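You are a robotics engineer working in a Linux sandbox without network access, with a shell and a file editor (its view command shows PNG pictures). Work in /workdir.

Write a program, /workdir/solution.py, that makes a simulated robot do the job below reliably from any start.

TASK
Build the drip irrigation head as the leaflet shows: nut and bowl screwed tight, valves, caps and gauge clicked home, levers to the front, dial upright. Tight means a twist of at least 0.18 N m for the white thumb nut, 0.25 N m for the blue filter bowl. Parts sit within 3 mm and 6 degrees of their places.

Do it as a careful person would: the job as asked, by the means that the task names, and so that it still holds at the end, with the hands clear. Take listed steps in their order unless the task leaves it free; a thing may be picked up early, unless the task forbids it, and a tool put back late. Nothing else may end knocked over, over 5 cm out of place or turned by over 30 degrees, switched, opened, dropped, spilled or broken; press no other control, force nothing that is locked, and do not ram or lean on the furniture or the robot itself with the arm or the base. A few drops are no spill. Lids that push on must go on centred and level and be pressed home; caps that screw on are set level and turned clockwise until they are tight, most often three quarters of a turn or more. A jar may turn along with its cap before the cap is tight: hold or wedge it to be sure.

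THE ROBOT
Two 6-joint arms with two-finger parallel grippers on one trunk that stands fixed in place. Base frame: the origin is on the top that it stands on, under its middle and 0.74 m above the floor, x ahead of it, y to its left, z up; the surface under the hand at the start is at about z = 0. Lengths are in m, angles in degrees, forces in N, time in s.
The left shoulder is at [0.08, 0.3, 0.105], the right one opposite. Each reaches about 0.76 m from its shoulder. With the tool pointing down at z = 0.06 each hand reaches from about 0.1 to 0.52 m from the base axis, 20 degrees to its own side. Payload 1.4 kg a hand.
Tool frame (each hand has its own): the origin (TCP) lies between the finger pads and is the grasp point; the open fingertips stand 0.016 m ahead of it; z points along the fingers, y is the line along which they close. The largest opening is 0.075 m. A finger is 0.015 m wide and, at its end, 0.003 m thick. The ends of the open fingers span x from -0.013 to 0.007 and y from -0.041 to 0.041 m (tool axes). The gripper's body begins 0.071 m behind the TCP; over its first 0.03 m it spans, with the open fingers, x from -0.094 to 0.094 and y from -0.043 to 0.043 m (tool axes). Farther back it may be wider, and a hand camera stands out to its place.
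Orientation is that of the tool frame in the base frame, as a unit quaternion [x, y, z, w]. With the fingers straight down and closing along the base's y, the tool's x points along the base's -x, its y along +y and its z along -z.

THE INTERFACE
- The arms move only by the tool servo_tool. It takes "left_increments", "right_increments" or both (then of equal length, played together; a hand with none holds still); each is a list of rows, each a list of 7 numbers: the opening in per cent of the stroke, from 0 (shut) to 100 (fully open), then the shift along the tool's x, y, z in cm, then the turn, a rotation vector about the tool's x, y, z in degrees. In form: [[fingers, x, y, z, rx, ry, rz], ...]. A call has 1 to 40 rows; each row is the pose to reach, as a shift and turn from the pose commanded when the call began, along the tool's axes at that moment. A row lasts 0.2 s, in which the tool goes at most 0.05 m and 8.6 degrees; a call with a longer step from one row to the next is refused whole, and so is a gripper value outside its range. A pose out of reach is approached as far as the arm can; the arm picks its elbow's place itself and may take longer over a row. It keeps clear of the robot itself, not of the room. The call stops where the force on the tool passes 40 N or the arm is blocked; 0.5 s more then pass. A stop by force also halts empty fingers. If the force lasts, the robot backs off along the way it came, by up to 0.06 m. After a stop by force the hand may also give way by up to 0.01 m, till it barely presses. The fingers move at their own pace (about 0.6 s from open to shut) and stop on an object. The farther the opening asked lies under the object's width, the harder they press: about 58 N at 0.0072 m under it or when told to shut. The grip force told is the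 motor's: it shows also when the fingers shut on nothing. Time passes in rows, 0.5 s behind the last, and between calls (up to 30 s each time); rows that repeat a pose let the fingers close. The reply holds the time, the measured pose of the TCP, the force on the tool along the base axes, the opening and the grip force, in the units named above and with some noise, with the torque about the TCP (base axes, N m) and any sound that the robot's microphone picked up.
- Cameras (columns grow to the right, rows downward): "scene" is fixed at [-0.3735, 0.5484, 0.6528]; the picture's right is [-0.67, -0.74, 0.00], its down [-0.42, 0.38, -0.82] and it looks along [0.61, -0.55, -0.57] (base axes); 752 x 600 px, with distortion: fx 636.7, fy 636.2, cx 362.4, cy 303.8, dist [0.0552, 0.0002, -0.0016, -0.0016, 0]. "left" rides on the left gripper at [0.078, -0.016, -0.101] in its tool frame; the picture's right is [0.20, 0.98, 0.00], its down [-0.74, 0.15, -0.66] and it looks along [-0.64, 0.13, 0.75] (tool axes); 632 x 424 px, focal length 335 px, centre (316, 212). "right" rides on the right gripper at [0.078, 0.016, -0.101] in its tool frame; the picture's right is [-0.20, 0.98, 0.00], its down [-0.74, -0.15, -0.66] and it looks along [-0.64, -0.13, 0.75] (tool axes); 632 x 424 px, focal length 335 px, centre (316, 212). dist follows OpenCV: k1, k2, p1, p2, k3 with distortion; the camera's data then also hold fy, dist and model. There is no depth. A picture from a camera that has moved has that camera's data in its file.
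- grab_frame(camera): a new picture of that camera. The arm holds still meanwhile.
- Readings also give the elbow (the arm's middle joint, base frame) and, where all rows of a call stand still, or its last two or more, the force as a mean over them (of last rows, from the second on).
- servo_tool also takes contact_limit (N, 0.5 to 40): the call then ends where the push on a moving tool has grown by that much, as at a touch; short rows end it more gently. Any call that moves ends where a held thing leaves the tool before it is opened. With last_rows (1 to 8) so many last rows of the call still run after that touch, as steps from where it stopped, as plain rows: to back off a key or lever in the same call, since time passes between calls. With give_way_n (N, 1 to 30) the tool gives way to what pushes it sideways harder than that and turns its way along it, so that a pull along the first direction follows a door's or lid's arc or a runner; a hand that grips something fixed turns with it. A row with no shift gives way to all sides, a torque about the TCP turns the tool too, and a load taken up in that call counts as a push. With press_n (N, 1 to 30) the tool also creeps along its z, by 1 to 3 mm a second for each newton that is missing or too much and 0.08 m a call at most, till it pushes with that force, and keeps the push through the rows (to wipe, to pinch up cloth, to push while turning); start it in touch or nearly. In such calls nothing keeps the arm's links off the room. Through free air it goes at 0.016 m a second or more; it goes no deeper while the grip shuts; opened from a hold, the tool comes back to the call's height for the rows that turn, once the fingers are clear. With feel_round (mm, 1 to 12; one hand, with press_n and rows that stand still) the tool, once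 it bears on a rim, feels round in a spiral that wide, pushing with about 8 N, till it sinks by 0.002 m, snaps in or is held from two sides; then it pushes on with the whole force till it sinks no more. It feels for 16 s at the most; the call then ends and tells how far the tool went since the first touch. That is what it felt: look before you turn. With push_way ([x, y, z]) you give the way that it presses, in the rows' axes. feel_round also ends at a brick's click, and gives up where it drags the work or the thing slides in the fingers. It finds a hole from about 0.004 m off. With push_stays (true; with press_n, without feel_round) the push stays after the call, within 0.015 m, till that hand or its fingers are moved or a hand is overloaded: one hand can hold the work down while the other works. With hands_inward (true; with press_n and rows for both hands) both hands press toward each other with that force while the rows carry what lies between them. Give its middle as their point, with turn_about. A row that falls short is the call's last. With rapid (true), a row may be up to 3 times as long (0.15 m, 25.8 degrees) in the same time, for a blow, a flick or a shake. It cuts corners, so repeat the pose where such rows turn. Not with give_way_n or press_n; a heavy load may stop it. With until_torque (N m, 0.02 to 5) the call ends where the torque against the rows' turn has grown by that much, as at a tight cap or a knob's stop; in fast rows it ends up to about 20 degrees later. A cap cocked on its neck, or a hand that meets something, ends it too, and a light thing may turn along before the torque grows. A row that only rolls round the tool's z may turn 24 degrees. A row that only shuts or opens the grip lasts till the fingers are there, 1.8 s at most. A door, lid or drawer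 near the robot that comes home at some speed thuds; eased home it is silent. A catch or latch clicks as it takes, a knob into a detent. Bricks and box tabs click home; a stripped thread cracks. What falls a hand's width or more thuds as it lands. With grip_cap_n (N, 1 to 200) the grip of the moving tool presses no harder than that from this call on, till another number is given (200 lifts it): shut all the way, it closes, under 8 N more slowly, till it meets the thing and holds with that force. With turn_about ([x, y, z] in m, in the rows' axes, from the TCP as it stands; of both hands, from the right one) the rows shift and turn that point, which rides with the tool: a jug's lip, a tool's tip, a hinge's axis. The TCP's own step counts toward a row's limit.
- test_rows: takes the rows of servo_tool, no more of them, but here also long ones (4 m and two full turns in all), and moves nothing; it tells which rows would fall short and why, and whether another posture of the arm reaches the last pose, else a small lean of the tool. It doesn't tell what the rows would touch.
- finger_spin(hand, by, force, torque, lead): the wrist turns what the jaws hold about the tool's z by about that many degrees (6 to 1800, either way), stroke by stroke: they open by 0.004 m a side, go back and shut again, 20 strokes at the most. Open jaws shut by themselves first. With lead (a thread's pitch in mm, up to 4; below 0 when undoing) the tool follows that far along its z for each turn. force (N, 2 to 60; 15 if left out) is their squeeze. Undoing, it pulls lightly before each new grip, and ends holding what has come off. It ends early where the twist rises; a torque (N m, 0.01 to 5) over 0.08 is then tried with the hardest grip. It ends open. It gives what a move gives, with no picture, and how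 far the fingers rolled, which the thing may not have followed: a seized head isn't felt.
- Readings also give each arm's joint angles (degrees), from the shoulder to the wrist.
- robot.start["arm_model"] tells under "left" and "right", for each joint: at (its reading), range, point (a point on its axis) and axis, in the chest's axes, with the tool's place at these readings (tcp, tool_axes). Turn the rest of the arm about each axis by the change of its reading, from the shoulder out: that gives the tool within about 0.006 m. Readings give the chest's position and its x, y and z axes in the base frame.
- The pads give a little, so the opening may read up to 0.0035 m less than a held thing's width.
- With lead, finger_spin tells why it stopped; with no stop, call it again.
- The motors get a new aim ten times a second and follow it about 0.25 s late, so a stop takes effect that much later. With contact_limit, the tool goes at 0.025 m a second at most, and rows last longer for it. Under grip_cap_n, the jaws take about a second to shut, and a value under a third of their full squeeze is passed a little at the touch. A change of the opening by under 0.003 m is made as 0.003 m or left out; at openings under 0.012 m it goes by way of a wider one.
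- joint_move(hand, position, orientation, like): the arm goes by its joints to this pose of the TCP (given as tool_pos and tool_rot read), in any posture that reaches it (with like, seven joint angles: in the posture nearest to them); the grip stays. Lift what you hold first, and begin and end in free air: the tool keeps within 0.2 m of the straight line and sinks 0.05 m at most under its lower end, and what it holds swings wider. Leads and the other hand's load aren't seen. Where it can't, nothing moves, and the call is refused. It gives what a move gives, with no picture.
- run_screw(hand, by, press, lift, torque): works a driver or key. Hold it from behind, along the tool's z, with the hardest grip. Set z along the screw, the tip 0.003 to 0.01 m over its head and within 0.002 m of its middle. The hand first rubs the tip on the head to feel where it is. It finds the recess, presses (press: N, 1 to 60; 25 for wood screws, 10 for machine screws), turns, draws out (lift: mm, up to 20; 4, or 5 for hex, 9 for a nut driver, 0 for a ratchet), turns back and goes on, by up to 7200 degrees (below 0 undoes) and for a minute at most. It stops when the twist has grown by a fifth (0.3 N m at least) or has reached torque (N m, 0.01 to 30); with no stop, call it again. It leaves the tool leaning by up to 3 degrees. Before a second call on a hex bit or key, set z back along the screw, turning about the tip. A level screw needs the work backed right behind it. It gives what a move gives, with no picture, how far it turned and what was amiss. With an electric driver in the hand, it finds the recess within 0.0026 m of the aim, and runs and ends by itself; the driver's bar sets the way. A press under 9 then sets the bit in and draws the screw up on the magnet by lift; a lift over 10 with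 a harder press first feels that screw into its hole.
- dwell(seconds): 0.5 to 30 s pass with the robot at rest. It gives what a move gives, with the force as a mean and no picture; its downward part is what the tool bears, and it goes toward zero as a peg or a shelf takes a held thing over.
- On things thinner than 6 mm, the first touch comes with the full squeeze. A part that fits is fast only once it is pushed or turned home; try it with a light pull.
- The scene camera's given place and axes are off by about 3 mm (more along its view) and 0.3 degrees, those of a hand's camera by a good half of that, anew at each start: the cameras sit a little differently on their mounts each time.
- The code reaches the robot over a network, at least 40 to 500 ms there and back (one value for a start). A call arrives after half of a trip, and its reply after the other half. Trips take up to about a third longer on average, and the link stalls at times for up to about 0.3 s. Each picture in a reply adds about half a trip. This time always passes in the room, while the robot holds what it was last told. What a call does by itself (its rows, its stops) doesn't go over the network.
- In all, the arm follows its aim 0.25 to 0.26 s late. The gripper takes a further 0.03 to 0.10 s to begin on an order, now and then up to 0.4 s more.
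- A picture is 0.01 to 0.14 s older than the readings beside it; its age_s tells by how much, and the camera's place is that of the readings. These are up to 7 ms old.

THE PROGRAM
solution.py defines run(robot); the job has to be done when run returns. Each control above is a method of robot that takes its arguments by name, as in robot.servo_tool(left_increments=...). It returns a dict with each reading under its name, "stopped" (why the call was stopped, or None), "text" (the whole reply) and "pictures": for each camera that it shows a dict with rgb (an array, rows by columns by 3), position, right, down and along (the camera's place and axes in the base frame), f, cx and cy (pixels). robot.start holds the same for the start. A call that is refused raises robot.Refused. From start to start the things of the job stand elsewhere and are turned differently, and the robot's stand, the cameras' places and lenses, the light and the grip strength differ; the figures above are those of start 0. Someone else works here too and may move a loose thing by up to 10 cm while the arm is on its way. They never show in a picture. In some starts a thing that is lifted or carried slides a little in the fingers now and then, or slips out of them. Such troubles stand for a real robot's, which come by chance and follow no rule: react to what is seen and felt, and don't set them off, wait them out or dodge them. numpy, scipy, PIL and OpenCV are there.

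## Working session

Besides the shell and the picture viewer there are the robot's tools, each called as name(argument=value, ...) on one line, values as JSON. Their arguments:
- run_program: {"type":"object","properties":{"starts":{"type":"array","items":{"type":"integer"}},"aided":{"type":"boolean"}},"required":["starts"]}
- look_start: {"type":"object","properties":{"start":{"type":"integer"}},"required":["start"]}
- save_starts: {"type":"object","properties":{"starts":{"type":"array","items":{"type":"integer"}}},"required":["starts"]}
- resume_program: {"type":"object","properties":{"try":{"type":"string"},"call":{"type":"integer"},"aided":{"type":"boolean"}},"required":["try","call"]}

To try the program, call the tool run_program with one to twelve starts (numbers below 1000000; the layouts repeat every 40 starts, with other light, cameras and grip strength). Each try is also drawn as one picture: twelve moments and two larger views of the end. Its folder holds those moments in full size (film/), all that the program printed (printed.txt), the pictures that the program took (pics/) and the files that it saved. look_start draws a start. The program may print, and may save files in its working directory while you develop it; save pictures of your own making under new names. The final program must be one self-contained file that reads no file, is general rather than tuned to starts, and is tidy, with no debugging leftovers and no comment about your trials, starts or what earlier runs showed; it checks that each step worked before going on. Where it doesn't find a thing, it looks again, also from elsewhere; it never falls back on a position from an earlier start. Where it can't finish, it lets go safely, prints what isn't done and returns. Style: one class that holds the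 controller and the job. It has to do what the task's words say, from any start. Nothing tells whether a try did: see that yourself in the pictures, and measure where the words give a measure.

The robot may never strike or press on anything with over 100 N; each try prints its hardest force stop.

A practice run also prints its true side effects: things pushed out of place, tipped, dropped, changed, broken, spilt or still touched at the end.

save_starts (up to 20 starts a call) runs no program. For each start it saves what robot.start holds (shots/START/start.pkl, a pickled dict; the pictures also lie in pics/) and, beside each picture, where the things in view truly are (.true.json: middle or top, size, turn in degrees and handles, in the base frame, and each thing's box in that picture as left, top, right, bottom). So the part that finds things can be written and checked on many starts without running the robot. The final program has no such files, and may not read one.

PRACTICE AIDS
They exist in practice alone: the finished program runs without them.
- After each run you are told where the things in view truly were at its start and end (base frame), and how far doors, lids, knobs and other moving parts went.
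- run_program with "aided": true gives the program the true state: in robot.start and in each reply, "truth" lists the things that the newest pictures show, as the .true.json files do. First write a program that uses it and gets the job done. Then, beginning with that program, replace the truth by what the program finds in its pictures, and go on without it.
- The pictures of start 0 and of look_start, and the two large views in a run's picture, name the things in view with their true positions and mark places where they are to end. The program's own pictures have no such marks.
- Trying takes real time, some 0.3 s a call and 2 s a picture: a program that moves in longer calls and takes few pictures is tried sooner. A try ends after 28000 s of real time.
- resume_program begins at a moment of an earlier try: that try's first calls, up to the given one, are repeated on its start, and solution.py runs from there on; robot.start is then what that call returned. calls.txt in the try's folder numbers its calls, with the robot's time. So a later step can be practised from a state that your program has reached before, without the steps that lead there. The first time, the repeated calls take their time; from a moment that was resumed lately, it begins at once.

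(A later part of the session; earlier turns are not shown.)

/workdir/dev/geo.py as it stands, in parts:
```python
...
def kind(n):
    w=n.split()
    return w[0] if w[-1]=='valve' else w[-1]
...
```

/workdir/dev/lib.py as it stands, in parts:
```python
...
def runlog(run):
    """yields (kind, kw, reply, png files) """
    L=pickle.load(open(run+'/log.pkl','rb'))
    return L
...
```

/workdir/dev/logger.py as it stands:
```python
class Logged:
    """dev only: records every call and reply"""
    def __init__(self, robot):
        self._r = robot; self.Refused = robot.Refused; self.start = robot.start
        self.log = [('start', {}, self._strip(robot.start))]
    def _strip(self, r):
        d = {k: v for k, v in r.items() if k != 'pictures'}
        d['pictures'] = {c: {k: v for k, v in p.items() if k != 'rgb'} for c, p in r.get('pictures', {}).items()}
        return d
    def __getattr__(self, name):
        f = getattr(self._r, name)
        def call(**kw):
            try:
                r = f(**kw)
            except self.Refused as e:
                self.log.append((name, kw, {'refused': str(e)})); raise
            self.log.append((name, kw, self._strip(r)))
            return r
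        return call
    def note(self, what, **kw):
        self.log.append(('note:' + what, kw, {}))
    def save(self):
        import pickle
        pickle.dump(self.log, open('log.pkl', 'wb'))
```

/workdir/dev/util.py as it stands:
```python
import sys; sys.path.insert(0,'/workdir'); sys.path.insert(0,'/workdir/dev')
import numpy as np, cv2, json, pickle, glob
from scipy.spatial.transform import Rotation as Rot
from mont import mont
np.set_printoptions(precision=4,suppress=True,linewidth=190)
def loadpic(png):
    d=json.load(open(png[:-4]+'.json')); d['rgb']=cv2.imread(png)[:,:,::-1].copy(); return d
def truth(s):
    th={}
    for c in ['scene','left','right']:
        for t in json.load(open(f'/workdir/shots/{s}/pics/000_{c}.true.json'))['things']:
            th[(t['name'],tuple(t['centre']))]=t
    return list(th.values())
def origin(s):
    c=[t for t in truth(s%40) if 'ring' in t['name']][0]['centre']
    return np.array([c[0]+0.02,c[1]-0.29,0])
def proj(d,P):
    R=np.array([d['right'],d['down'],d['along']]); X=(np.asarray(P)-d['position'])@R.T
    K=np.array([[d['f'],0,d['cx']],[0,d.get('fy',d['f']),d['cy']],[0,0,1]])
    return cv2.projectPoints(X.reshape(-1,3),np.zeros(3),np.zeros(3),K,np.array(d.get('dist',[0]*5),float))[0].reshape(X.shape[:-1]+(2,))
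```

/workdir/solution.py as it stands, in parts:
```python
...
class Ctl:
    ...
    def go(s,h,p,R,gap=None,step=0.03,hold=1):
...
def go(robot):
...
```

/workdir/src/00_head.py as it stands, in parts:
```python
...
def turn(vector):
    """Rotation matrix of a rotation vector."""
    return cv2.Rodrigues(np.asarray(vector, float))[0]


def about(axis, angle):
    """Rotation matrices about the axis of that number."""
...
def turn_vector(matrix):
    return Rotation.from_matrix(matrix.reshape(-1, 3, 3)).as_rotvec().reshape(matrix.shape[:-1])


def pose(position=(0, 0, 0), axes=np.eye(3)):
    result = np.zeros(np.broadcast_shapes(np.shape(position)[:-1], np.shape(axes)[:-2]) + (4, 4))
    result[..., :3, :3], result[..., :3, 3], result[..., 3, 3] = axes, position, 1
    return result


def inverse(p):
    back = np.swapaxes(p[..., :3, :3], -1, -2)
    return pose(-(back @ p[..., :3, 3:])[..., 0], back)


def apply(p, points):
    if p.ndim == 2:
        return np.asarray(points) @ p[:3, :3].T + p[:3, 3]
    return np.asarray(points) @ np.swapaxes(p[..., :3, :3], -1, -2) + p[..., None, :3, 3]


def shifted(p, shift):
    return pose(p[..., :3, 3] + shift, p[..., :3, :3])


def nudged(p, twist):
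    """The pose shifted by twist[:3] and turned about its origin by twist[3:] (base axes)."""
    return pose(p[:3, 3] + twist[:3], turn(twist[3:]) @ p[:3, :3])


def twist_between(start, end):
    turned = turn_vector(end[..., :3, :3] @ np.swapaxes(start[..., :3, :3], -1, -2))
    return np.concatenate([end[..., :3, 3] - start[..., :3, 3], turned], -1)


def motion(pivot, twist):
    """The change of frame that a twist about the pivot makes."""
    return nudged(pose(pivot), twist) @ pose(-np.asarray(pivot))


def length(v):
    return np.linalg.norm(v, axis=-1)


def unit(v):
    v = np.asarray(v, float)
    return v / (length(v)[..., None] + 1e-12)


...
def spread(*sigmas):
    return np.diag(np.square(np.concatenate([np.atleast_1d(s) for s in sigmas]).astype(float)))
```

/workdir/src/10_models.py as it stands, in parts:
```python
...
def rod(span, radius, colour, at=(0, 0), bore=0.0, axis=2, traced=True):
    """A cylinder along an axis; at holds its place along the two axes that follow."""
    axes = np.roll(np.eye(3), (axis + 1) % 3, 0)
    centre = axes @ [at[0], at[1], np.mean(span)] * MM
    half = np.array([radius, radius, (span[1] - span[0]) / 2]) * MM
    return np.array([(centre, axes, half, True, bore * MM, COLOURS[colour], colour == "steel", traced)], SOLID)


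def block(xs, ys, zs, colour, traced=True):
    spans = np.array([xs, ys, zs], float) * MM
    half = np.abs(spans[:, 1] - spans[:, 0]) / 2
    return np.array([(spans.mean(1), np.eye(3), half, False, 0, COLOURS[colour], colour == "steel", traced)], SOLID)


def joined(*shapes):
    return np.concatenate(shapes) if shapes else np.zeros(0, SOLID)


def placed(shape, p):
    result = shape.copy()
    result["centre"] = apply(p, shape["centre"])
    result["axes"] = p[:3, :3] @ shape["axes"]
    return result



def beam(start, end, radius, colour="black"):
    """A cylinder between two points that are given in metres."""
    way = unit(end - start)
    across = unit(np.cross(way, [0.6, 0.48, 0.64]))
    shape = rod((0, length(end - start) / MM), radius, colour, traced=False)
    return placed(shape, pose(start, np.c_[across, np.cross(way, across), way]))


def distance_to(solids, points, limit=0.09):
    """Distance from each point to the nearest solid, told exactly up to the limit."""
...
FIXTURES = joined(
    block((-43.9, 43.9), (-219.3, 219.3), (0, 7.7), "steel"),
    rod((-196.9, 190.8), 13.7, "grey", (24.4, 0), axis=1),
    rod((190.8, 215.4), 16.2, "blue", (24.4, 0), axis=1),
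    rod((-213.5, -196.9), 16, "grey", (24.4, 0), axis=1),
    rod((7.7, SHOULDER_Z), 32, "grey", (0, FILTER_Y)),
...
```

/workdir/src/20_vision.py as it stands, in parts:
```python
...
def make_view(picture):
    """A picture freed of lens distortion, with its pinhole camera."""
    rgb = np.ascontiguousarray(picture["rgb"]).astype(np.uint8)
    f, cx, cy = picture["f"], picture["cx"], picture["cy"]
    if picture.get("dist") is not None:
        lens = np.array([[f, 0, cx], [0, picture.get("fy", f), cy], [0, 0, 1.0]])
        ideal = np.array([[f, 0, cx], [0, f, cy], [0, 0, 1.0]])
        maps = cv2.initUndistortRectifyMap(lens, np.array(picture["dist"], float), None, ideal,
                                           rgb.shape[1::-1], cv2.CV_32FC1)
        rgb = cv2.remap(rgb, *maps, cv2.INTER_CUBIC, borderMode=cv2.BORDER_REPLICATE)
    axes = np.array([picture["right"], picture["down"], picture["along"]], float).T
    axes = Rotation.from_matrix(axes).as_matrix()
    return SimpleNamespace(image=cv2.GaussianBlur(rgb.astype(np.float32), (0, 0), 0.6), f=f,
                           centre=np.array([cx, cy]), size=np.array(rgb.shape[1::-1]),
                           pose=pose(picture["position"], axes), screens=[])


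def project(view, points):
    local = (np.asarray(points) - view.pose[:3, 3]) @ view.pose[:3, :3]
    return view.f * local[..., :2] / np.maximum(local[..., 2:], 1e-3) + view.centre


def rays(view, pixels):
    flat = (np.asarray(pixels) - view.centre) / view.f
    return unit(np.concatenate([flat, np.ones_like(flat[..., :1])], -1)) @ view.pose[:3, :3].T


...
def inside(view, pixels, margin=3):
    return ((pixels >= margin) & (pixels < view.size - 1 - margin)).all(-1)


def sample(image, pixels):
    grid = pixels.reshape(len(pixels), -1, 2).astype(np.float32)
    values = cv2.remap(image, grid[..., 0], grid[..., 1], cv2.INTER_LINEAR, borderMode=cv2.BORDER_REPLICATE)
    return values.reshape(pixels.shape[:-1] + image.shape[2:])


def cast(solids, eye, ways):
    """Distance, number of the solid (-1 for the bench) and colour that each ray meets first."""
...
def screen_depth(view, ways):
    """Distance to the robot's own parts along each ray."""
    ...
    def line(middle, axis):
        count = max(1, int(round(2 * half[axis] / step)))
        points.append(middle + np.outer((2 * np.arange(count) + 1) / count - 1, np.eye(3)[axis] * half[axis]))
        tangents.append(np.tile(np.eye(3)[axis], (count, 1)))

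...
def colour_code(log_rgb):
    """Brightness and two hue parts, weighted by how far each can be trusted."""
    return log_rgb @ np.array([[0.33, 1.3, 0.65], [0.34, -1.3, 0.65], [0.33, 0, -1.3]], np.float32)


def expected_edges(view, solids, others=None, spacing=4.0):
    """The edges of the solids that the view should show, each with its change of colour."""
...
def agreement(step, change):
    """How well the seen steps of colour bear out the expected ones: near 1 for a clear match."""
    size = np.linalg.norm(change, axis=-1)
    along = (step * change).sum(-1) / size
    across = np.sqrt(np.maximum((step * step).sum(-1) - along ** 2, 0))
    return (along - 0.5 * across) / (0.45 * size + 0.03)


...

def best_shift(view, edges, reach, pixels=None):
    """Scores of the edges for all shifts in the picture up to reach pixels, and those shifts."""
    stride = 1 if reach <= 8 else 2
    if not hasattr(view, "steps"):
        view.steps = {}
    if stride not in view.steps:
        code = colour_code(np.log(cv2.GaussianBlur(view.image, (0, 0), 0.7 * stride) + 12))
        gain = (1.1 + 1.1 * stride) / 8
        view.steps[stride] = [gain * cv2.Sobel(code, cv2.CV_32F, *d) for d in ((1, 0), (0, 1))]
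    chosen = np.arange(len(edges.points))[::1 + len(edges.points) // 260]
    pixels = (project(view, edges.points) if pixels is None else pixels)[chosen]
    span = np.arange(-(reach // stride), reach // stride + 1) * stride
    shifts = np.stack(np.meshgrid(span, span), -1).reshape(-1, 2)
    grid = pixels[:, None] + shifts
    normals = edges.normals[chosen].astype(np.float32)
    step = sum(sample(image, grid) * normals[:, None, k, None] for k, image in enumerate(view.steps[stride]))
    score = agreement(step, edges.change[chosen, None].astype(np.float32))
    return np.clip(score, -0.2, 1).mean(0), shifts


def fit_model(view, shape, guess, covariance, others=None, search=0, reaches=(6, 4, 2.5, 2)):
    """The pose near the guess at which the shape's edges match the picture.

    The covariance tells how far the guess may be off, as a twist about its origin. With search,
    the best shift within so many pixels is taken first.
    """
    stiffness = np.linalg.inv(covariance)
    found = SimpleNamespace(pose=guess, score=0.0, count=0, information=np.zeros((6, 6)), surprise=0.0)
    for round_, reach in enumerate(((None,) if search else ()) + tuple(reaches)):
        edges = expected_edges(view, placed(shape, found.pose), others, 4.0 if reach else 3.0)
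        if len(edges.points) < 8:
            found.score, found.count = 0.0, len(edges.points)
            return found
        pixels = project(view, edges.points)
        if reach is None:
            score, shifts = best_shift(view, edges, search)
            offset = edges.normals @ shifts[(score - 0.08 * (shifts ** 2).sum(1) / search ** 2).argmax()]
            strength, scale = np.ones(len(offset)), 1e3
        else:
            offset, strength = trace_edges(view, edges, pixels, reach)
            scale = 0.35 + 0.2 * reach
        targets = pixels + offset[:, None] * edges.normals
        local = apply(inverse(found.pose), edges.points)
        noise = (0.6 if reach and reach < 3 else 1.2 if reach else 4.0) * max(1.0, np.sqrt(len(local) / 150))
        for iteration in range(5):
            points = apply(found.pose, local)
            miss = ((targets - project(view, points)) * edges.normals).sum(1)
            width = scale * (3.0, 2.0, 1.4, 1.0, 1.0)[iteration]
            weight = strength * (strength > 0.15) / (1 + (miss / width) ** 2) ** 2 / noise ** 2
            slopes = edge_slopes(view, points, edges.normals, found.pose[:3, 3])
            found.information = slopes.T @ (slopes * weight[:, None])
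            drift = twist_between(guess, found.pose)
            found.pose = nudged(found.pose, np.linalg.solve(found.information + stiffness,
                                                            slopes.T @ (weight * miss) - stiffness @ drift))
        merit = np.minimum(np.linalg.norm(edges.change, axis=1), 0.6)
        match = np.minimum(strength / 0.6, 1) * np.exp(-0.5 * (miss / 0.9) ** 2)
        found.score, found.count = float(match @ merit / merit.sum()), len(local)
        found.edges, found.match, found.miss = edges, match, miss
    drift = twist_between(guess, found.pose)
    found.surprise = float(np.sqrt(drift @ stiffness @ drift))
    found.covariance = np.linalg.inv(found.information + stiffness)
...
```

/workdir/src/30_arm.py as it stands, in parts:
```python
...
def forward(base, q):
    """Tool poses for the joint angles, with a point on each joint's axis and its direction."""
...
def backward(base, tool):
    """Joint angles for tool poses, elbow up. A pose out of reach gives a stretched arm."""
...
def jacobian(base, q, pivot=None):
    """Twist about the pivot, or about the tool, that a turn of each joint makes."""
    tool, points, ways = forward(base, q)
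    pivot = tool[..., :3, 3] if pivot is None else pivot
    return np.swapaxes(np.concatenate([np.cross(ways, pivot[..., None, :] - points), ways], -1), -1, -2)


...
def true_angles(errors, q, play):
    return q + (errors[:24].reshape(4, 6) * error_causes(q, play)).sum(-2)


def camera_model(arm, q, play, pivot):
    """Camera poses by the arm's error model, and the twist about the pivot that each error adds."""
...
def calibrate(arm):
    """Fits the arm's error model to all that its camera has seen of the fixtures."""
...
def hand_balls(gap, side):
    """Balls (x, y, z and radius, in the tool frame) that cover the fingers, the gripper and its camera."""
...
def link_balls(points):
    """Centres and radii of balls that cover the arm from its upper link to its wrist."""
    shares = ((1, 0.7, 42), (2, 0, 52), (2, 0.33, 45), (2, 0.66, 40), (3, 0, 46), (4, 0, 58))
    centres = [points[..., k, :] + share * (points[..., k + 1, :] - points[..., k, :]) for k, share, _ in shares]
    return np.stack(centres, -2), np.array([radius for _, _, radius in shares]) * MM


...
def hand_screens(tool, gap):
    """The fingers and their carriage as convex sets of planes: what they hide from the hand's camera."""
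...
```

```bash
cd /workdir && python3 - <<'E'
s=open('src/20_vision.py').read()
a=s.index('def best_shift'); b=s.index('def fit_model')
s=s[:a]+'''def edge_scores(view, edges, place, coarse):
    """How well some of the edges match the picture at each of the places that place(points) gives."""
    if coarse not in view.steps:
        code = colour_code(np.log(cv2.GaussianBlur(view.image, (0, 0), 0.7 * coarse) + 12))
        gain = (1.1 + 1.1 * coarse) / 8
        view.steps[coarse] = [gain * cv2.Sobel(code, cv2.CV_32F, *d) for d in ((1, 0), (0, 1))]
    chosen = slice(None, None, 1 + len(edges.points) // 260)
    grid = place(edges.points[chosen])
    normals = edges.normals[chosen].astype(np.float32)
    step = sum(sample(image, grid) * normals[:, None, k, None] for k, image in enumerate(view.steps[coarse]))
    return np.clip(agreement(step, edges.change[chosen, None].astype(np.float32)), -0.2, 1).mean(0)


def lattice(*spans):
    return np.stack(np.meshgrid(*spans, indexing="ij"), -1).reshape(-1, len(spans))


def best_shift(view, edges, reach):
    """The shift in the picture, by reach pixels at most, with which the edges match best."""
    stride = 1 if reach <= 8 else 2 if reach <= 40 else 3
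    span = np.arange(-(reach // stride), reach // stride + 1) * stride
    shifts = lattice(span, span)
    scores = edge_scores(view, edges, lambda points: project(view, points)[:, None] + shifts, stride)
    return shifts[(scores - 0.06 * (shifts ** 2).sum(1) / reach ** 2).argmax()]


'''+s[b:]
s=s.replace('''            score, shifts = best_shift(view, edges, search)
            offset = edges.normals @ shifts[(score - 0.08 * (shifts ** 2).sum(1) / search ** 2).argmax()]
''','''            offset = edges.normals @ best_shift(view, edges, int(search))
''')
s=s.replace("pose=pose(picture[\"position\"], axes), screens=[])","pose=pose(picture[\"position\"], axes), screens=[], steps={})")
s=s.replace('''    drift = twist_between(guess, found.pose)
    found.surprise''','''    found.drift = drift = twist_between(guess, found.pose)
    found.surprise''')
open('src/20_vision.py','w').write(s)
E
cat > src/25_find.py <<'E'


# ---------------------------------------------------------------- finding things

def search_bench(view, shape, seeds, span, others, covariance):
    """The best fit of a shape that stands on the bench within span of one of the seed poses."""
    trials = []
    for seed in seeds:
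        edges = expected_edges(view, placed(shape, seed))
        if len(edges.points) < 60:
            continue
        step = 2.5 * length(seed[:3, 3] - view.pose[:3, 3]) / view.f
        shifts = lattice(np.arange(-span[0], span[0], step), np.arange(-span[1], span[1], step), [0])
        scores = edge_scores(view, edges, lambda points: project(view, points[:, None] + shifts), 2)
        trials.append((scores.max() * min(1, len(edges.points) / 200), shifted(seed, shifts[scores.argmax()])))
    trials.sort(key=lambda trial: -trial[0])
    fits = [fit_model(view, shape, guess, covariance, others) for _, guess in trials[:3]]
    return max(fits, key=lambda fit: fit.score * min(1, fit.count / 200), default=None)
E
cat > src/40_job.py <<'E'


# ---------------------------------------------------------------- the controller and the job

class Trouble(Exception):
    """A step that did not work."""


class Assembler:
    """Drives both arms, keeps a picture of the bench and works through the leaflet."""

    def __init__(self, robot):
        self.robot = robot
        self.random = np.random.default_rng(1)
        self.arms = [self.make_arm("left", 1), self.make_arm("right", -1)]
        self.bench = None
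        self.leaflet = joined()
        self.parts = []
        self.read(robot.start)
        for arm in self.arms:
            arm.aim = arm.q.copy()
        feet = [placed(ARM_FOOT, pose(arm.base * [1, 1, 0])) for arm in self.arms]
        self.frame = joined(MAST, *feet)

    # ------------------------------------------------------------ readings and the arms' true places

    def make_arm(self, name, side):
        start = self.robot.start
        shoulder = np.array(start["arm_model"][name]["point"])
        base = np.array(start["chest position"]) + np.r_[shoulder[0, :2], shoulder[1, 2]]
        tool = pose(start[name + "_tool_pos"], Rotation.from_quat(start[name + "_tool_rot"]).as_matrix())
        return SimpleNamespace(
            name=name, side=side, base=base, mount=inverse(tool) @ make_view(start["pictures"][name]).pose,
            errors=np.zeros(len(ERROR_SPREAD)), doubt=spread(ERROR_SPREAD), sightings=[], local=None,
            q=None, aim=None, lag=np.zeros(6), way=np.zeros(6), play=np.zeros(6), band=0.9 * FRICTION,
            gap=STROKE, opening=STROKE, load=None, grasp=None)

    def read(self, reply):
        """Takes in the readings; the tool's pose refines the coarser joint angles."""
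        weights = np.r_[[1 / (0.1 * MM)] * 3, [1 / (0.06 * DEG)] * 3]
        for arm in self.arms:
            angles = np.delete(reply[arm.name + "_joint angles"], 2) - np.array([0, 0, 0, 0, 90, 0])
            q = angles * DEG * [-arm.side, 1, 1, 1, -arm.side, -arm.side]
            tool = pose(reply[arm.name + "_tool_pos"], Rotation.from_quat(reply[arm.name + "_tool_rot"]).as_matrix())
            slopes = weights[:, None] * jacobian(arm.base, q)
            miss = weights * twist_between(forward(arm.base, q)[0], tool)
            q = q + np.linalg.solve(slopes.T @ slopes + np.eye(6) / (0.035 * DEG) ** 2, slopes.T @ miss)
            if arm.q is not None:
                arm.play = np.clip(arm.play + (q - arm.q) / BACKLASH, -1, 1)
            arm.q, arm.gap = q, reply[arm.name + "_finger_gap"]
            arm.force = np.array(reply[arm.name + "_ft_force"])
        return reply

    @staticmethod
    def correction(arm, q):
        """The change of frame from the plain model to the truth, with what the last picture has added."""
        stand = motion(arm.base, arm.errors[24:30])
        if arm.local is None:
            return stand
        away = length((np.reshape(q, (-1, 6))[0] - arm.local.q) * [1.5, 1.5, 1.5, 1, 1, 1])
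        return motion(arm.local.pivot, arm.local.twist * np.exp(-(away / 0.9) ** 2)) @ stand

    def tool_of(self, arm, q=None):
        """Where the tool truly is, now or at those joint readings."""
        q = arm.q if q is None else q
        return self.correction(arm, q) @ forward(arm.base, true_angles(arm.errors, q, arm.play))[0]

    def angles_for(self, arm, tools):
        """The joint readings at which the tool truly is at those poses."""
        q = backward(arm.base, tools)
        for _ in range(2):
            plain = backward(arm.base, inverse(self.correction(arm, q)) @ tools)
            q = plain - (true_angles(arm.errors, q, arm.play) - q)
        return q

    # ------------------------------------------------------------ room to move

    def other(self, arm):
        return self.arms[arm is self.arms[0]]

    def arm_solids(self, arm):
        tool = self.tool_of(arm)
        points = forward(arm.base, true_angles(arm.errors, arm.q, arm.play))[1]
        links = [beam(points[k] - 0.04 * unit(points[k + 1] - points[k]),
                      points[k + 1] + 0.04 * unit(points[k + 1] - points[k]), radius)
                 for k, radius in ((1, 52), (2, 60), (3, 62))]
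        return joined(*links, placed(HAND, tool))

    def fixed_solids(self):
        fitted = [placed(part.kind.shape, part.pose) for part in self.parts if part.fitted]
        return joined(placed(FIXTURES, self.bench), *fitted)

    def loose_solids(self, but=None):
        held = [arm.load for arm in self.arms]
        return joined(*[placed(part.kind.shape, part.pose) for part in self.parts
                        if not part.fitted and part is not but and not any(part is load for load in held)])

    def obstacles(self, arm, but=None):
        fixtures = joined() if self.bench is None else placed(FIXTURES, self.bench)
        parts = [placed(part.kind.shape, part.pose) for part in self.parts
                 if part is not but and not any(part is a.load for a in self.arms)]
        return joined(fixtures, *parts, self.leaflet, self.frame, self.arm_solids(self.other(arm)))

    def clearance(self, arm, q, solids, gap=None, load=None, tips_down=False):
        """The least distance from the arm, in each of the postures, to the solids, the bench and itself."""
        q = np.reshape(q, (-1, 6))
        tools, points, _ = forward(arm.base, true_angles(arm.errors, q, arm.play))
        stand = motion(arm.base, arm.errors[24:30])
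        hand = hand_balls(arm.gap if gap is None else gap, arm.side)
        hand = hand if load is None else np.vstack([hand, load])
        links, link_radii = link_balls(apply(stand, points))
        centres = np.concatenate([apply(stand @ tools, hand[:, :3]), links], 1)
        radii = np.r_[hand[:, 3], link_radii]
        room = distance_to(solids, centres.reshape(-1, 3)).reshape(len(q), -1) - radii
        above = centres[..., 2] - radii + np.where(tips_down & (radii < 0.006), 0.008, 0)
        upper = (points[:, 2] - points[:, 1])[:, None]
        offset = centres[:, :len(hand)] - points[:, None, 1]
        along = np.clip((offset * upper).sum(-1, keepdims=True) / LINKS[1, 2] ** 2, 0, 1)
        own = length(offset - along * upper) - hand[:, 3] - 0.045
        return np.minimum(np.minimum(room, above).min(1), np.minimum(own.min(1), 0.03))

    @staticmethod
    def load_balls(kind, grasp):
        heights = np.arange(0.003, kind.height, 0.015)
        radius = max(kind.width / 2, 0.016)
        return np.c_[apply(grasp, np.outer(heights, Z)), np.full(len(heights), radius)]

    def route(self, arm, goal):
        """Postures that lead to the goal through free air."""
        solids = self.obstacles(arm)
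        load = None if arm.load is None else self.load_balls(arm.load.kind, arm.grasp)
        ends = np.array([arm.q, goal])
        end_room = self.clearance(arm, ends, solids, load=load)
        end_points = forward(arm.base, ends)[0][:, :3, 3]

        def shortfall(path):
            corners = np.array([arm.q] + path)
            steps = np.concatenate([np.linspace(a, b, 2 + int(np.abs(b - a).max() / (2.5 * DEG)))
                                    for a, b in zip(corners, corners[1:])])
            away = length(forward(arm.base, steps)[0][:, None, :3, 3] - end_points)
            wanted = np.minimum((end_room - 0.002 + 0.2 * away).min(1), 0.025)
            return (wanted - self.clearance(arm, steps, solids, load=load)).max()

        def raised(q, angle):
            return np.clip(q - angle * DEG * np.array([0, 1, 0, 0, 0, 0]), LOWEST, HIGHEST)

        paths = [[goal]] + [[raised(arm.q, a), raised(goal, b), goal] for a, b in
                            ((8, 8), (18, 18), (8, 25), (25, 8), (30, 30), (45, 45))]
        for _ in range(40):
            vias = [raised(q, self.random.uniform(0, 45)) + self.random.normal(0, 15 * DEG, 6) for q in ends]
            paths.append([*np.clip(vias, LOWEST, HIGHEST), goal])
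        least = np.inf, None
        for path in paths:
            missing = shortfall(path)
            if missing <= 0:
                return path
            least = min(least, (missing, path), key=lambda pair: pair[0])
        if least[0] > 0.01:
            raise Trouble("there is no free way for the %s arm" % arm.name)
        return least[1]

    # ------------------------------------------------------------ moving

    def drive(self, arm, aims, pace=1.0, hold=1, **options):
        """Plays joint aims as rows of the tool, and returns the last reply."""
        steps, last = [], arm.aim
        for aim in np.clip(aims, LOWEST - 0.8 * DEG, HIGHEST + 0.8 * DEG):
            tools = forward(arm.base, np.linspace(last, aim, 9))[0]
            twists = twist_between(tools[:-1], tools[1:])
            rows = 8 * max(length(twists[:, :3]).max() / 0.044, length(twists[:, 3:]).max() / (8 * DEG))
            steps += list(np.linspace(last, aim, 2 + int(rows / pace))[1:])
            last = aim
        steps += [last] * hold
        for first in range(0, len(steps), 40):
            chunk = np.array(steps[first:first + 40])
            moves = inverse(forward(arm.base, arm.aim)[0]) @ forward(arm.base, chunk)[0]
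            rows = np.c_[np.full(len(chunk), 100 * arm.opening / STROKE), moves[:, :3, 3] * 100,
                         turn_vector(moves[:, :3, :3]) / DEG]
            reply = self.read(self.robot.servo_tool(**{arm.name + "_increments": rows.tolist()}, **options))
            arm.aim = chunk[-1]
            self.robot.note("aim", arm=arm.name, aim=arm.aim, q=arm.q, way=arm.way)  # dev
            if reply["stopped"]:
                arm.aim, arm.lag, arm.way = arm.q.copy(), np.zeros(6), np.zeros(6)
                break
        return reply

    def follow(self, arm, path, pace=1.0, hold=1, touching=False, **options):
        """Goes through the postures, leading each joint by as much as its friction holds it back."""
        aims, last, start, old_way = [], arm.q, arm.q, arm.way
        for q in path:
            way = np.where(np.abs(q - last) > 0.04 * DEG, np.sign(q - last), arm.way)
            change = (way - arm.way) * arm.band
            if not aims and np.abs(q - last).max() < 15 * DEG and change.any():
                aims.append(last + arm.lag + 0.75 * change)
            arm.lag, arm.way = arm.lag + change, way
            aims.append(q + arm.lag)
            last = q
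        reply = self.drive(arm, aims, pace, hold, **options)
        if len(path) > 1:
            arm.play = np.clip(arm.play + (arm.q - path[-2]) / BACKLASH, -1, 1)
        if not touching and not reply["stopped"]:
            arm.lag = arm.aim - arm.q
        return reply

    def travel(self, arm, goal, pace=1.0):
        reply = self.follow(arm, self.route(arm, goal), pace, hold=2)
        if reply["stopped"] or np.abs(arm.q - goal).max() > 6 * DEG:
            raise Trouble("the %s arm was held up on its way" % arm.name)

    def glide(self, arm, goal, pace=0.35, **options):
        """Takes the tool to its goal along a straight line."""
        start = self.tool_of(arm)
        twist = twist_between(start, goal)
        count = 1 + int(max(length(twist[:3]) / 0.012, length(twist[3:]) / (4 * DEG)))
        tools = np.array([nudged(start, twist * (k + 1) / count) for k in range(count)])
        return self.follow(arm, list(self.angles_for(arm, tools)), pace, **options)

    def settle(self, arm, goal, point=PADS, within=0.4 * MM, tries=6):
        """Corrects the joints till that point of the tool is where the goal has it."""
        for _ in range(tries):
            tool = self.tool_of(arm)
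            miss = np.r_[apply(goal, point) - apply(tool, point), twist_between(tool, goal)[3:]]
            self.robot.note("miss", miss=miss)  # dev
            if length(miss[:3] * [1, 1, 0.5]) < within and length(miss[3:]) < 0.5 * DEG + within / 0.06:
                return True
            step = self.angles_for(arm, goal) - arm.q
            step[3:] *= np.abs(step[3:]) > 0.35 * DEG
            slopes = jacobian(arm.base, arm.q, apply(tool, point))[:3]
            step[:3] = np.linalg.solve(slopes[:, :3], miss[:3] - slopes[:, 3:] @ step[3:])
            self.follow(arm, [arm.q + step], hold=2)
        return False

    def set_fingers(self, arm, opening, rows=2, **options):
        arm.opening = float(np.clip(opening, 0, STROKE))
        return self.drive(arm, [arm.aim], hold=rows - 1, **options)

    def resume_control(self, arm):
        """Makes the arm's aim known again, after the robot has moved it in a way of its own."""
        goal = np.clip(arm.q, LOWEST, HIGHEST)
        tool = forward(arm.base, goal)[0]
        self.read(self.robot.joint_move(hand=arm.name, position=tool[:3, 3].tolist(),
                                        orientation=Rotation.from_matrix(tool[:3, :3]).as_quat().tolist()))
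        arm.aim, arm.lag, arm.way = goal, np.zeros(6), np.zeros(6)

    # ------------------------------------------------------------ looking

    def aim_view(self, arm, view, camera):
        view.pose = camera
        view.screens = hand_screens(camera @ inverse(nudged(arm.mount, arm.errors[30:])), arm.gap)

    def look(self, arm):
        """A picture by the hand's camera, whose place is found from the fixtures that it shows."""
        reply = self.robot.grab_frame(camera=arm.name)
        self.truth = reply.get("truth")  # dev
        view = make_view(reply["pictures"][arm.name])
        arm.q = backward(arm.base, view.pose @ inverse(arm.mount))
        guess = self.tool_of(arm) @ nudged(arm.mount, arm.errors[30:])
        pivot = guess[:3, 3] + 0.15 * guess[:3, 2]
        slopes = camera_model(arm, arm.q, arm.play, pivot)[1]
        doubt = 2 * (slopes @ arm.doubt @ slopes.T + UNEXPLAINED)
        self.aim_view(arm, view, guess)
        shape = placed(self.fixed_solids(), pose(-pivot))
        others = joined(self.loose_solids(), self.arm_solids(self.other(arm)), self.frame)
        if arm.load is not None:
            others = joined(others, placed(arm.load.kind.shape, self.tool_of(arm) @ arm.grasp))
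        reach = 2.5 * view.f * (np.sqrt(np.trace(doubt[3:, 3:])) + np.sqrt(np.trace(doubt[:3, :3])) / 0.25) / 2
        reach = int(np.clip(reach, 6, 66))
        fits = []
        for roll in (0, -3.5, 3.5) if reach > 30 else (0,):
            start = pose(pivot, turn(roll * DEG * guess[:3, 2]))
            fit = fit_model(view, shape, start, doubt, others, reach, (10, 6, 4, 2.5, 2) if reach > 12 else (4, 2.5, 2))
            fits.append((fit, start))
        fit, start = max(fits, key=lambda pair: pair[0].score)
        view.anchored = fit.score > 0.42 and fit.count > 60 and fit.surprise < 6
        if view.anchored:
            pull = -(fit.information + np.linalg.inv(doubt)) @ fit.drift
            arm.sightings.append((arm.q, arm.play, pivot, pose(pivot) @ inverse(start) @ guess, fit.information, pull))
            calibrate(arm)
            self.aim_view(arm, view, self.tool_of(arm) @ nudged(arm.mount, arm.errors[30:]))
        print("  look", arm.name, "score %.2f n %d reach %d surprise %.1f" % (fit.score, fit.count, reach, fit.surprise), "moved", (twist_between(pose(pivot), view.pose @ inverse(guess) @ pose(pivot)) / np.r_[[MM] * 3, [DEG] * 3]).round(1))  # dev
        self.robot.note("look", arm=arm.name, camera=view.pose, q=arm.q, play=arm.play, gap=arm.gap, bench=self.bench, tool=self.tool_of(arm), score=fit.score, anchored=view.anchored, sighting=arm.sightings[-1] if view.anchored else None, load=None if arm.load is None else (arm.load.kind.name, arm.grasp), parts=[(p.kind.name, p.pose, p.fitted) for p in self.parts if p is not arm.load])  # dev
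        return view

    def viewpoints(self, arm, points, lowest=0.2, count=2500):
        """Postures high over the bench, and which of the points the camera sees well from each."""
        q = self.random.uniform(np.array([-115, -25, 45, 35, -35, -110]) * DEG,
                                np.array([115, 45, 125, 86, 35, 110]) * DEG, (count, 6))
        tools = forward(arm.base, q)[0]
        cameras = tools @ arm.mount
        keep = (tools[:, 2, 3] > lowest) & (cameras[:, 2, 3] < lowest + 0.24) & (cameras[:, 2, 2] < -0.45)
        keep &= arm.side * tools[:, 1, 3] > 0.03
        q, cameras = q[keep], cameras[keep]
        keep = self.clearance(arm, q, self.obstacles(arm)) > 0.028
        q, cameras = q[keep], cameras[keep]
        local = apply(inverse(cameras), points)
        across, down = np.moveaxis(local[..., :2] / np.maximum(local[..., 2:], 1e-3), -1, 0)
        seen = (np.abs(across) < 0.82) & (down > -0.54) & ((down < -0.2) | (np.abs(across) < 0.15) & (down < 0.3))
        seen &= (length(local) < 0.55) & (cameras[:, None, 2, 3] > 0.6 * length(local))
        return q, seen
E
cat >> src/10_models.py <<'E'

MAST = joined(rod((0, 50), 52, "steel", traced=False), rod((50, 100), 40, "black", traced=False),
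              beam(np.array([0, 0, 0.07]), np.array([-0.3, 0, 0.75]), 30))
ARM_FOOT = joined(rod((0, 150), 46, "black", (8, 0), traced=False), block((-42, 42), (-104, 104), (0, 8), "black", False))
HAND = joined(block((-95, 10), (-70, 70), (-100, -55), "black", False), block((-45, 10), (-55, 55), (-55, 18), "black", False),
              rod((-170, -100), 42, "black", (-44, 0), traced=False), block((10, 102), (-38, 38), (-126, -84), "black", False))
E
cat > dev/build.py <<'E'
"""python3 dev/build.py [extra.py ...] -> dev build with logger;  python3 dev/build.py final -> clean build"""
import sys,glob
parts=[open(f).read() for f in sorted(glob.glob('/workdir/src/[0-8]*.py'))]
if sys.argv[1:]==['final']:
    s=''.join(parts)+open('/workdir/src/90_run.py').read()
    s=''.join(l for l in s.splitlines(True) if not l.rstrip().endswith('# dev'))
else:
    s=''.join(parts)+'\n\n'+open('/workdir/dev/logger.py').read()+'\n'+''.join(open(f).read() for f in sys.argv[1:])+'''
def run(robot):
    np.set_printoptions(precision=2,suppress=True,linewidth=200)
    robot=Logged(robot)
    try: go(robot)
    finally: robot.save()
'''
compile(s,'solution.py','exec')
open('/workdir/solution.py','w').write(s)
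E
cat > dev/t.py <<'E'
import os; os.environ['OMP_NUM_THREADS']='1'
from lib import *
import time
for s in range(40):
    R=SimpleNamespace(start=pickle.load(open(f'shots/{s}/start.pkl','rb')))
    A=Assembler(R); t=time.time()
    v=make_view(R.start['pictures']['scene'])
    others=joined(A.frame,*[A.arm_solids(a) for a in A.arms])
    f=search_bench(v,FIXTURES,[pose([0.26,y,0]) for y in np.arange(-.35,.36,.14)],(0.12,0.08),others,spread([.01,.01,.002],[.3*DEG,.3*DEG,2*DEG]))
    print(s,'%.2f'%f.score,f.count,(twist_between(pose(origin(s)),f.pose)*np.r_[[1000]*3,[57.3]*3]).round(1),'%.1f'%(time.time()-t))
E
python3 dev/t.py
```

```text
0 0.67 432 [-0.   5.  -1.8  0.3  0.   0.3] 0.4
1 0.69 369 [ 2.9 -3.5 -1.   0.1 -0.1 -0.1] 0.4
2 0.69 323 [ 1.3 -2.9  1.1 -0.2 -0.2 -0.2] 0.4
3 0.64 310 [ 0.5 -7.9 -1.7 -0.3  0.  -0.2] 0.3
4 0.66 295 [-7.3  2.4 -0.2  0.1  0.   0.2] 0.3
5 0.61 320 [ 0.5 -0.  -0.7  0.2 -0.1  0.2] 0.3
6 0.63 350 [ 3.2  9.  -0.5  0.1 -0.1  0.2] 0.2
7 0.66 251 [ 1.  10.5  0.3  0.1  0.2 -0.2] 0.2
8 0.69 281 [12.  -0.6 -0.3 -0.  -0.1 -0.3] 0.3
9 0.69 446 [-0.8 -1.5 -1.3 -0.1  0.  -0.1] 0.4
10 0.74 371 [ 7.2  2.9  2.9  0.2 -0.3 -0.2] 0.4
11 0.64 331 [-0.5 -3.   0.3 -0.1 -0.   0.1] 0.4
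12 0.75 446 [ 1.5  5.  -1.5 -0.1 -0.1 -0.1] 0.4
13 0.67 406 [ 1.8  4.  -1.1  0.1 -0.1 -0. ] 0.3
14 0.67 278 [-3.3  2.6 -1.7 -0.   0.1  0.1] 0.2
15 0.61 435 [ 3.2 -2.6  0.3 -0.2  0.   0. ] 0.3
16 0.70 253 [-2.3 -0.4 -1.2  0.1  0.1  0.1] 0.2
17 0.67 453 [ 0.6 -1.  -2.7  0.2  0.1  0.3] 0.5
18 0.74 303 [-5.3  1.9 -0.5 -0.1 -0.   0.1] 0.3
19 0.73 409 [-7.   0.6 -1.  -0.2 -0.   0.5] 0.3
20 0.70 420 [ 8.2  1.   1.4  0.1 -0.3  0.1] 0.4
21 0.68 384 [ 1.9  0.3  0.9 -0.1  0.1 -0.3] 0.3
22 0.63 337 [-8.  -0.9 -2.9  0.3  0.2 -0. ] 0.3
23 0.67 357 [ 4.3  2.4 -0.8  0.1 -0.   0. ] 0.3
24 0.77 414 [-3.8 -0.9 -3.  -0.2  0.1 -0.2] 0.3
25 0.63 404 [-0.9 -3.4 -2.7 -0.2  0.2 -0.2] 0.5
26 0.69 292 [-0.9  6.6 -1.3  0.2  0.1 -0.2] 0.3
27 0.57 325 [ 0.7 -9.2  1.6 -0.3 -0.  -0.1] 0.4
28 0.66 325 [ 1.8  8.7  1.   0.3 -0.2  0.5] 0.3
29 0.59 283 [-8.3  0.3 -1.9 -0.1  0.1  0.2] 0.4
30 0.75 422 [-2.8  0.7 -3.6 -0.2  0.1 -0. ] 0.3
31 0.68 329 [-13.2   9.4  -0.4   0.1   0.    0.2] 0.3
32 0.76 473 [-2.7  5.1 -2.   0.3  0.2  0.2] 0.4
33 0.69 361 [ 0.7  5.1  0.3  0.1 -0.   0.2] 0.3
34 0.70 511 [ 4.3 -6.2 -0.8 -0.   0.1  0.2] 0.4
35 0.75 517 [ 2.9 -4.6  1.1 -0.2 -0.  -0.3] 0.4
36 0.62 265 [ 4.9 -1.3 -0.8  0.2 -0.1  0.1] 0.3
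37 0.69 344 [-8.5 -1.2 -2.5 -0.3  0.1  0. ] 0.3
38 0.68 397 [-0.4 -4.2 -3.1 -0.3  0.1 -0. ] 0.3
39 0.64 270 [11.1 -2.9 -0.1 -0.  -0.1 -0.5] 0.3
```

```bash
cd /workdir && cat > dev/t.py <<'E'
import os; os.environ['OMP_NUM_THREADS']='1'
from lib import *
found={}
for f in glob.glob('shots/*/pics/*.true.json'):
    for t in json.load(open(f))['things']:
        if 'leaf' in t['name']: found[int(f.split('/')[1])]=t
for run in glob.glob('runs/*'):
    if os.path.exists(run+'/log.pkl'):
        for n,kw,r in runlog(run):
            for t in r.get('truth',[]):
                if 'leaf' in t['name']: found[int(run.split('start')[1])]=t
for s,t in found.items(): print(s,t)
ims=[]
for s in list(found)[:4]:
    t=found[s]; v=make_view(loadpic(f'shots/{s}/pics/000_scene.png'))
    P=pose([t['centre'][0],t['centre'][1],0],about(2,np.radians(t['yaw']+90)))@pose([-0.0965,0,0],about(1,np.radians(28)))
    u,w=np.meshgrid(np.arange(.25,-.25,-.0007),np.arange(.33,-.03,-.0007))
    ims.append(sample(v.image,project(v,apply(P,np.stack([0*u,u,w],-1))))[:,:,::-1].astype(np.uint8))
while len(ims)<4: ims.append(ims[0])
cv2.imwrite('v/a.png',np.vstack([np.hstack(ims[:2]),np.hstack(ims[2:])]))
E
python3 dev/t.py
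```

```text
11 {'name': 'leaflet', 'centre': [0.656, -0.12, 0.133], 'size': [0.42, 0.193, 0.265], 'yaw': -96.0, 'tilt': 0, 'foot_top_z': [0.0, 0.265], 'box': [0, 202, 96, 424]}
19 {'name': 'leaflet', 'centre': [0.543, 0.042, 0.133], 'size': [0.42, 0.193, 0.265], 'yaw': -94.0, 'tilt': 0, 'foot_top_z': [0.0, 0.265]}
```

View /workdir/v/a.png

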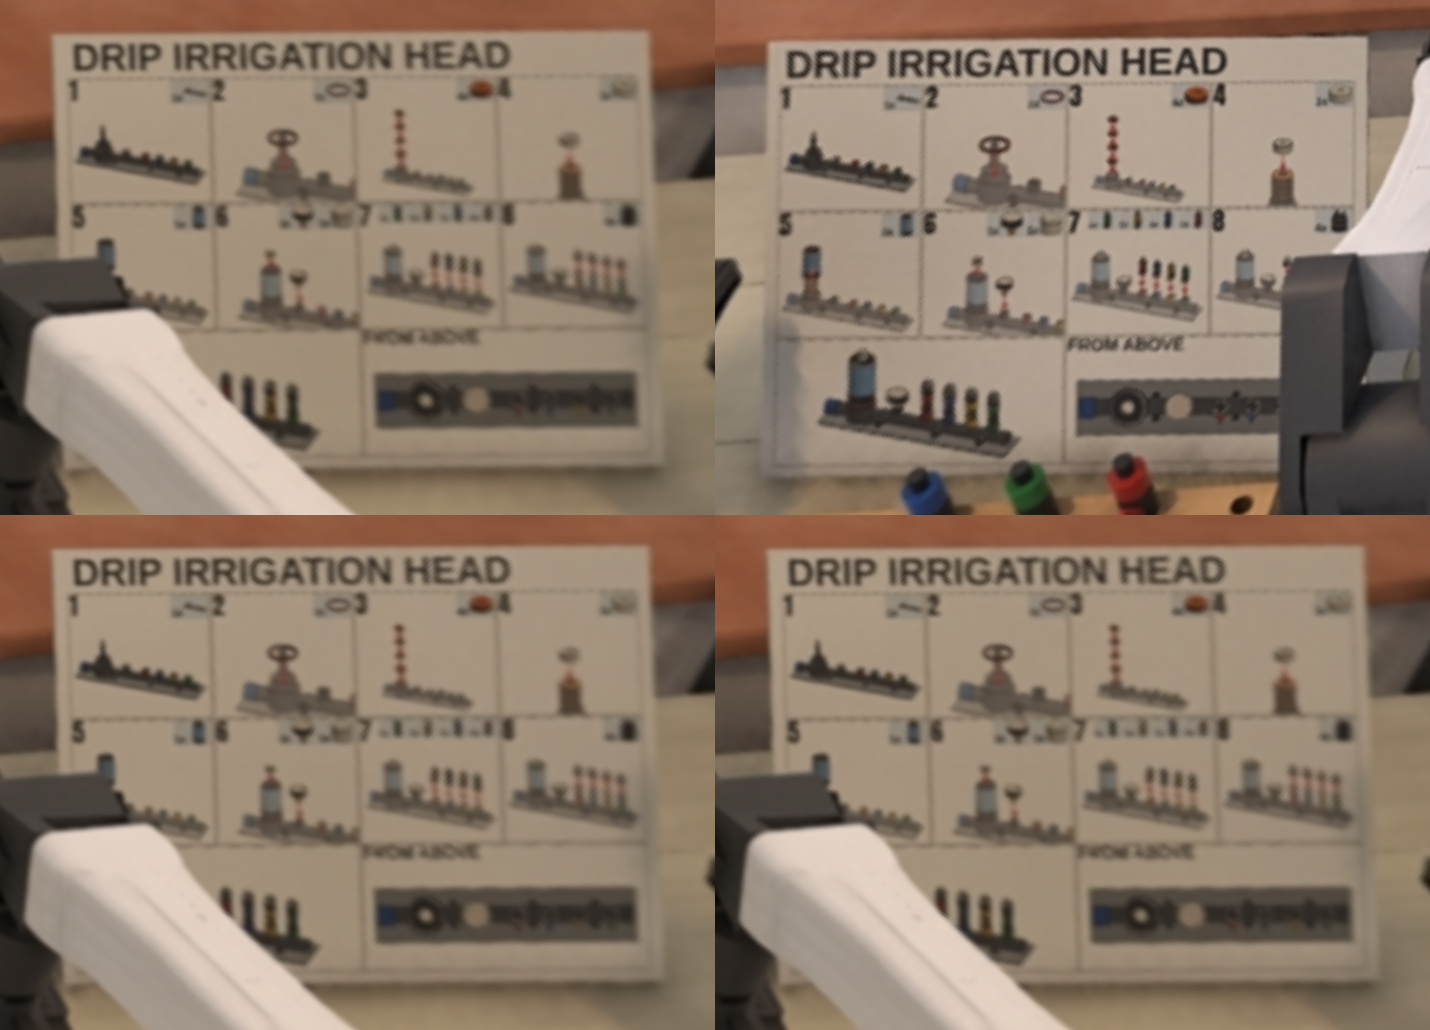

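```bash
cd /workdir && cat >> src/25_find.py <<'E'


def pixel_grid(view, stride):
    return lattice(np.arange(0.0, view.size[1], stride), np.arange(0.0, view.size[0], stride))[:, ::-1]


def hidden_by(view, solids, stride=6):
    """A mask of the picture: where the solids or the robot's own hand show."""
    pixels = pixel_grid(view, stride)
    ways = rays(view, pixels)
    covered = (cast(solids, view.pose[:3, 3], ways)[1] >= 0) | np.isfinite(screen_depth(view, ways))
    small = covered.reshape(-(-view.size[::-1] // stride)).astype(np.float32)
    scale = np.array([[stride, 0, 0], [0, stride, 0]], float)
    return cv2.warpAffine(small, scale, tuple(view.size), borderMode=cv2.BORDER_REPLICATE) > 0.2


def match_leaflet(views, places):
    """How like the leaflet's print the pictures are, for each place (x, y, yaw) of its lower edge."""
    ink = np.array([[" .+#".index(mark) for mark in line] for line in LEAFLET_PRINT], float).ravel()
    cells = lattice([0], 0.2925 - 0.015 * np.arange(20), 0.2025 - 0.015 * np.arange(28))[:, [0, 2, 1]]
    points = apply(pose(places * [1, 1, 0], about(2, places[:, 2])) @ LEAFLET_LEAN, cells)
    total = np.zeros(len(places))
    for view, dark, free in views:
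        pixels = project(view, points)
        weight = sample(free, pixels) * inside(view, pixels)
        count = weight.sum(1, keepdims=True) + 1e-6
        a, b = (v - (v * weight).sum(1, keepdims=True) / count for v in (sample(dark, pixels), ink))
        likeness = (weight * a * b).sum(1) / np.sqrt(((weight * a * a).sum(1) + 1) * ((weight * b * b).sum(1) + 1))
        total += likeness * np.abs(likeness) * count[:, 0] / len(ink)
    return total


def find_leaflet(views, masks, bench):
    """The pose of the middle of the leaflet's lower edge, and how sure that is."""
    prepared = []
    for view, mask in zip(views, masks):
        blur = 0.006 * view.f / length(apply(bench, [0.3, 0, 0.1]) - view.pose[:3, 3])
        dark = -np.log(cv2.GaussianBlur(view.image.mean(2), (0, 0), blur) + 12)
        prepared.append((view, dark, (~mask).astype(np.float32)))
    places = lattice(np.arange(0.14, 0.42, 0.02), np.arange(-0.45, 0.45, 0.02), np.arange(-24, 25, 8) * DEG)
    places += bench[:3, 3] * [1, 1, 0]
    scores = match_leaflet(prepared, places)
    for size in (1, 0.4):
        steps = lattice(*[np.linspace(-size, size, 5)] * 3) * [0.014, 0.014, 5 * DEG]
        places = (places[np.argsort(-scores)[:6], None] + steps).reshape(-1, 3)
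        scores = match_leaflet(prepared, places)
    x, y, yaw = places[scores.argmax()]
    return pose([x, y, 0], about(2, yaw)), scores.max()
E
cat > dev/t.py <<'E'
import os; os.environ['OMP_NUM_THREADS']='1'
from lib import *
import time
LEAFLET_LEAN=pose(axes=about(1,28*DEG))
V={}
for s in range(40):
    R=SimpleNamespace(start=pickle.load(open(f'shots/{s}/start.pkl','rb')))
    A=Assembler(R); v=make_view(R.start['pictures']['scene'])
    V[s]=v,hidden_by(v,joined(A.frame,*[A.arm_solids(a) for a in A.arms]))
P={11:pose([.656,-.12,0],about(2,-6*DEG))@pose([-.0965,0,0]),19:pose([.543,.042,0],about(2,-4*DEG))@pose([-.0965,0,0])}
def template(P):
    ims=[]
    u,w=np.meshgrid(np.arange(.2095,-.21,-.001),np.arange(.2995,0,-.001))
    for s,p in P.items():
        v,m=V[s]; px=project(v,apply(p@LEAFLET_LEAN,np.stack([0*u,u,w],-1).reshape(-1,3))).reshape(300,420,2)
        g=sample(v.image.mean(2),px); g[(sample(m.astype(np.float32),px)>0)|~inside(v,px)]=np.nan
        ims.append(g/np.nanpercentile(g,75))
    m=np.nan_to_num(np.nanmedian(ims,0),nan=1); cv2.imwrite('v/a.png',cv2.resize(np.clip(m*220,0,255).astype(np.uint8),None,fx=2,fy=2))
    d=-np.log(cv2.resize(m,(28,20),interpolation=cv2.INTER_AREA))
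    return [''.join(' .+#'[int(np.clip(round((x-0.02)/0.2),0,3))] for x in r) for r in d]
for it in range(2):
    LEAFLET_PRINT=template(P); P={}
    for s in range(40):
        t=time.time(); p,sc=find_leaflet([V[s][0]],[V[s][1]],pose(origin(s)))
        if sc>0.3: P[s]=p
        if it: print(s,'%.2f'%sc,((p[:2,3]-origin(s)[:2])*1000).round(),round(turn_vector(p[:3,:3])[2]/DEG),'%.1f'%(time.time()-t),end=' | ')
print(); print('\n'.join(map(repr,template(P))))
E
python3 dev/t.py 2>/dev/null
```

```text
(no output)
```

```bash
cd /workdir && python3 -W ignore dev/t.py 2>&1 | tail -30
```

```text
Traceback (most recent call last):
  File "/workdir/dev/t.py", line 24, in <module>
    t=time.time(); p,sc=find_leaflet([V[s][0]],[V[s][1]],pose(origin(s)))
                        ~~~~~~~~~~~~^^^^^^^^^^^^^^^^^^^^^^^^^^^^^^^^^^^^^
  File "/workdir/src/25_find.py", line 60, in find_leaflet
    scores = match_leaflet(prepared, places)
  File "/workdir/src/25_find.py", line 37, in match_leaflet
    ink = np.array([[" .+#".index(mark) for mark in line] for line in LEAFLET_PRINT], float).ravel()
                                                                      ^^^^^^^^^^^^^
NameError: name 'LEAFLET_PRINT' is not defined
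```

```bash
cd /workdir && sed -i 's/^LEAFLET_LEAN=pose/import lib\nlib.LEAFLET_LEAN=LEAFLET_LEAN=pose/; s/    LEAFLET_PRINT=template/    lib.LEAFLET_PRINT=template/' dev/t.py && python3 -W ignore dev/t.py 2>&1 | tail -30
```

```text
0 0.57 [ 253. -223.] 12 0.2 | 1 0.68 [293. -67.] 0 0.2 | 2 0.62 [293. -41.] -2 0.2 | 3 0.21 [304. -99.] -11 0.2 | 4 0.19 [267. -97.] -1 0.2 | 5 0.33 [ 274. -196.] -7 0.2 | 6 0.52 [ 296. -154.] 2 0.2 | 7 0.56 [294. -76.] 0 0.2 | 8 0.27 [294. -76.] 2 0.2 | 9 0.59 [ 250. -203.] 6 0.2 | 10 0.42 [ 237. -184.] 7 0.2 | 11 0.62 [294. -96.] -6 0.2 | 12 0.82 [309. -83.] -1 0.2 | 13 0.29 [ 240. -150.] 6 0.2 | 14 0.52 [277. -80.] 5 0.2 | 15 0.10 [120. -74.] -10 0.2 | 16 0.69 [ 256. -113.] 8 0.2 | 17 0.42 [ 246. -157.] 12 0.2 | 18 0.74 [253. -84.] -2 0.2 | 19 0.67 [ 176. -180.] -4 0.2 | 20 0.55 [ 217. -116.] -5 0.2 | 21 0.74 [ 300. -139.] -2 0.2 | 22 0.41 [ 276. -116.] 0 0.2 | 23 0.68 [287. -97.] -6 0.2 | 24 0.79 [277. -10.] -4 0.2 | 25 0.42 [ 246. -194.] 1 0.2 | 26 0.52 [240. -47.] -9 0.2 | 27 0.11 [293. -47.] -1 0.2 | 28 0.20 [310. -61.] 2 0.2 | 29 0.28 [ 247. -123.] 11 0.2 | 30 0.77 [ 263. -181.] 3 0.2 | 31 0.21 [264. -96.] 1 0.2 | 32 0.78 [ 263. -166.] -7 0.2 | 33 0.66 [ 231. -196.] 11 0.2 | 34 0.79 [ 311. -153.] -1 0.2 | 35 0.77 [300. -10.] 4 0.2 | 36 0.26 [ 283. -131.] -7 0.2 | 37 0.39 [ 283. -150.] 1 0.2 | 38 0.26 [ 257. -116.] -1 0.2 | 39 0.60 [293.  23.] 6 0.2 | 
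' .+...++.........+...       '
' ...  ...... ..  ....       '
'.     ..    ...    ++     ..'
'                            '
'          +                 '
' ##++.    +                 '
'   ..+. .+#..  .+..    +.   '
'      ....++++   .. .  .. . '
'.    .++  .+.... ....     # '
' ..                         '
' ..      .     + .+.  . ... '
' +.      ...  .#+... +#++.. '
' ..+++. .#+..    ..+   ..+. '
'     ..  ...+.......        '
'    #         .. .          '
'   .#  .      ............. '
'   ##++++++   +####+####### '
'  .########   +############ '
'     ..+###+  ............  '
'... ........................'
```

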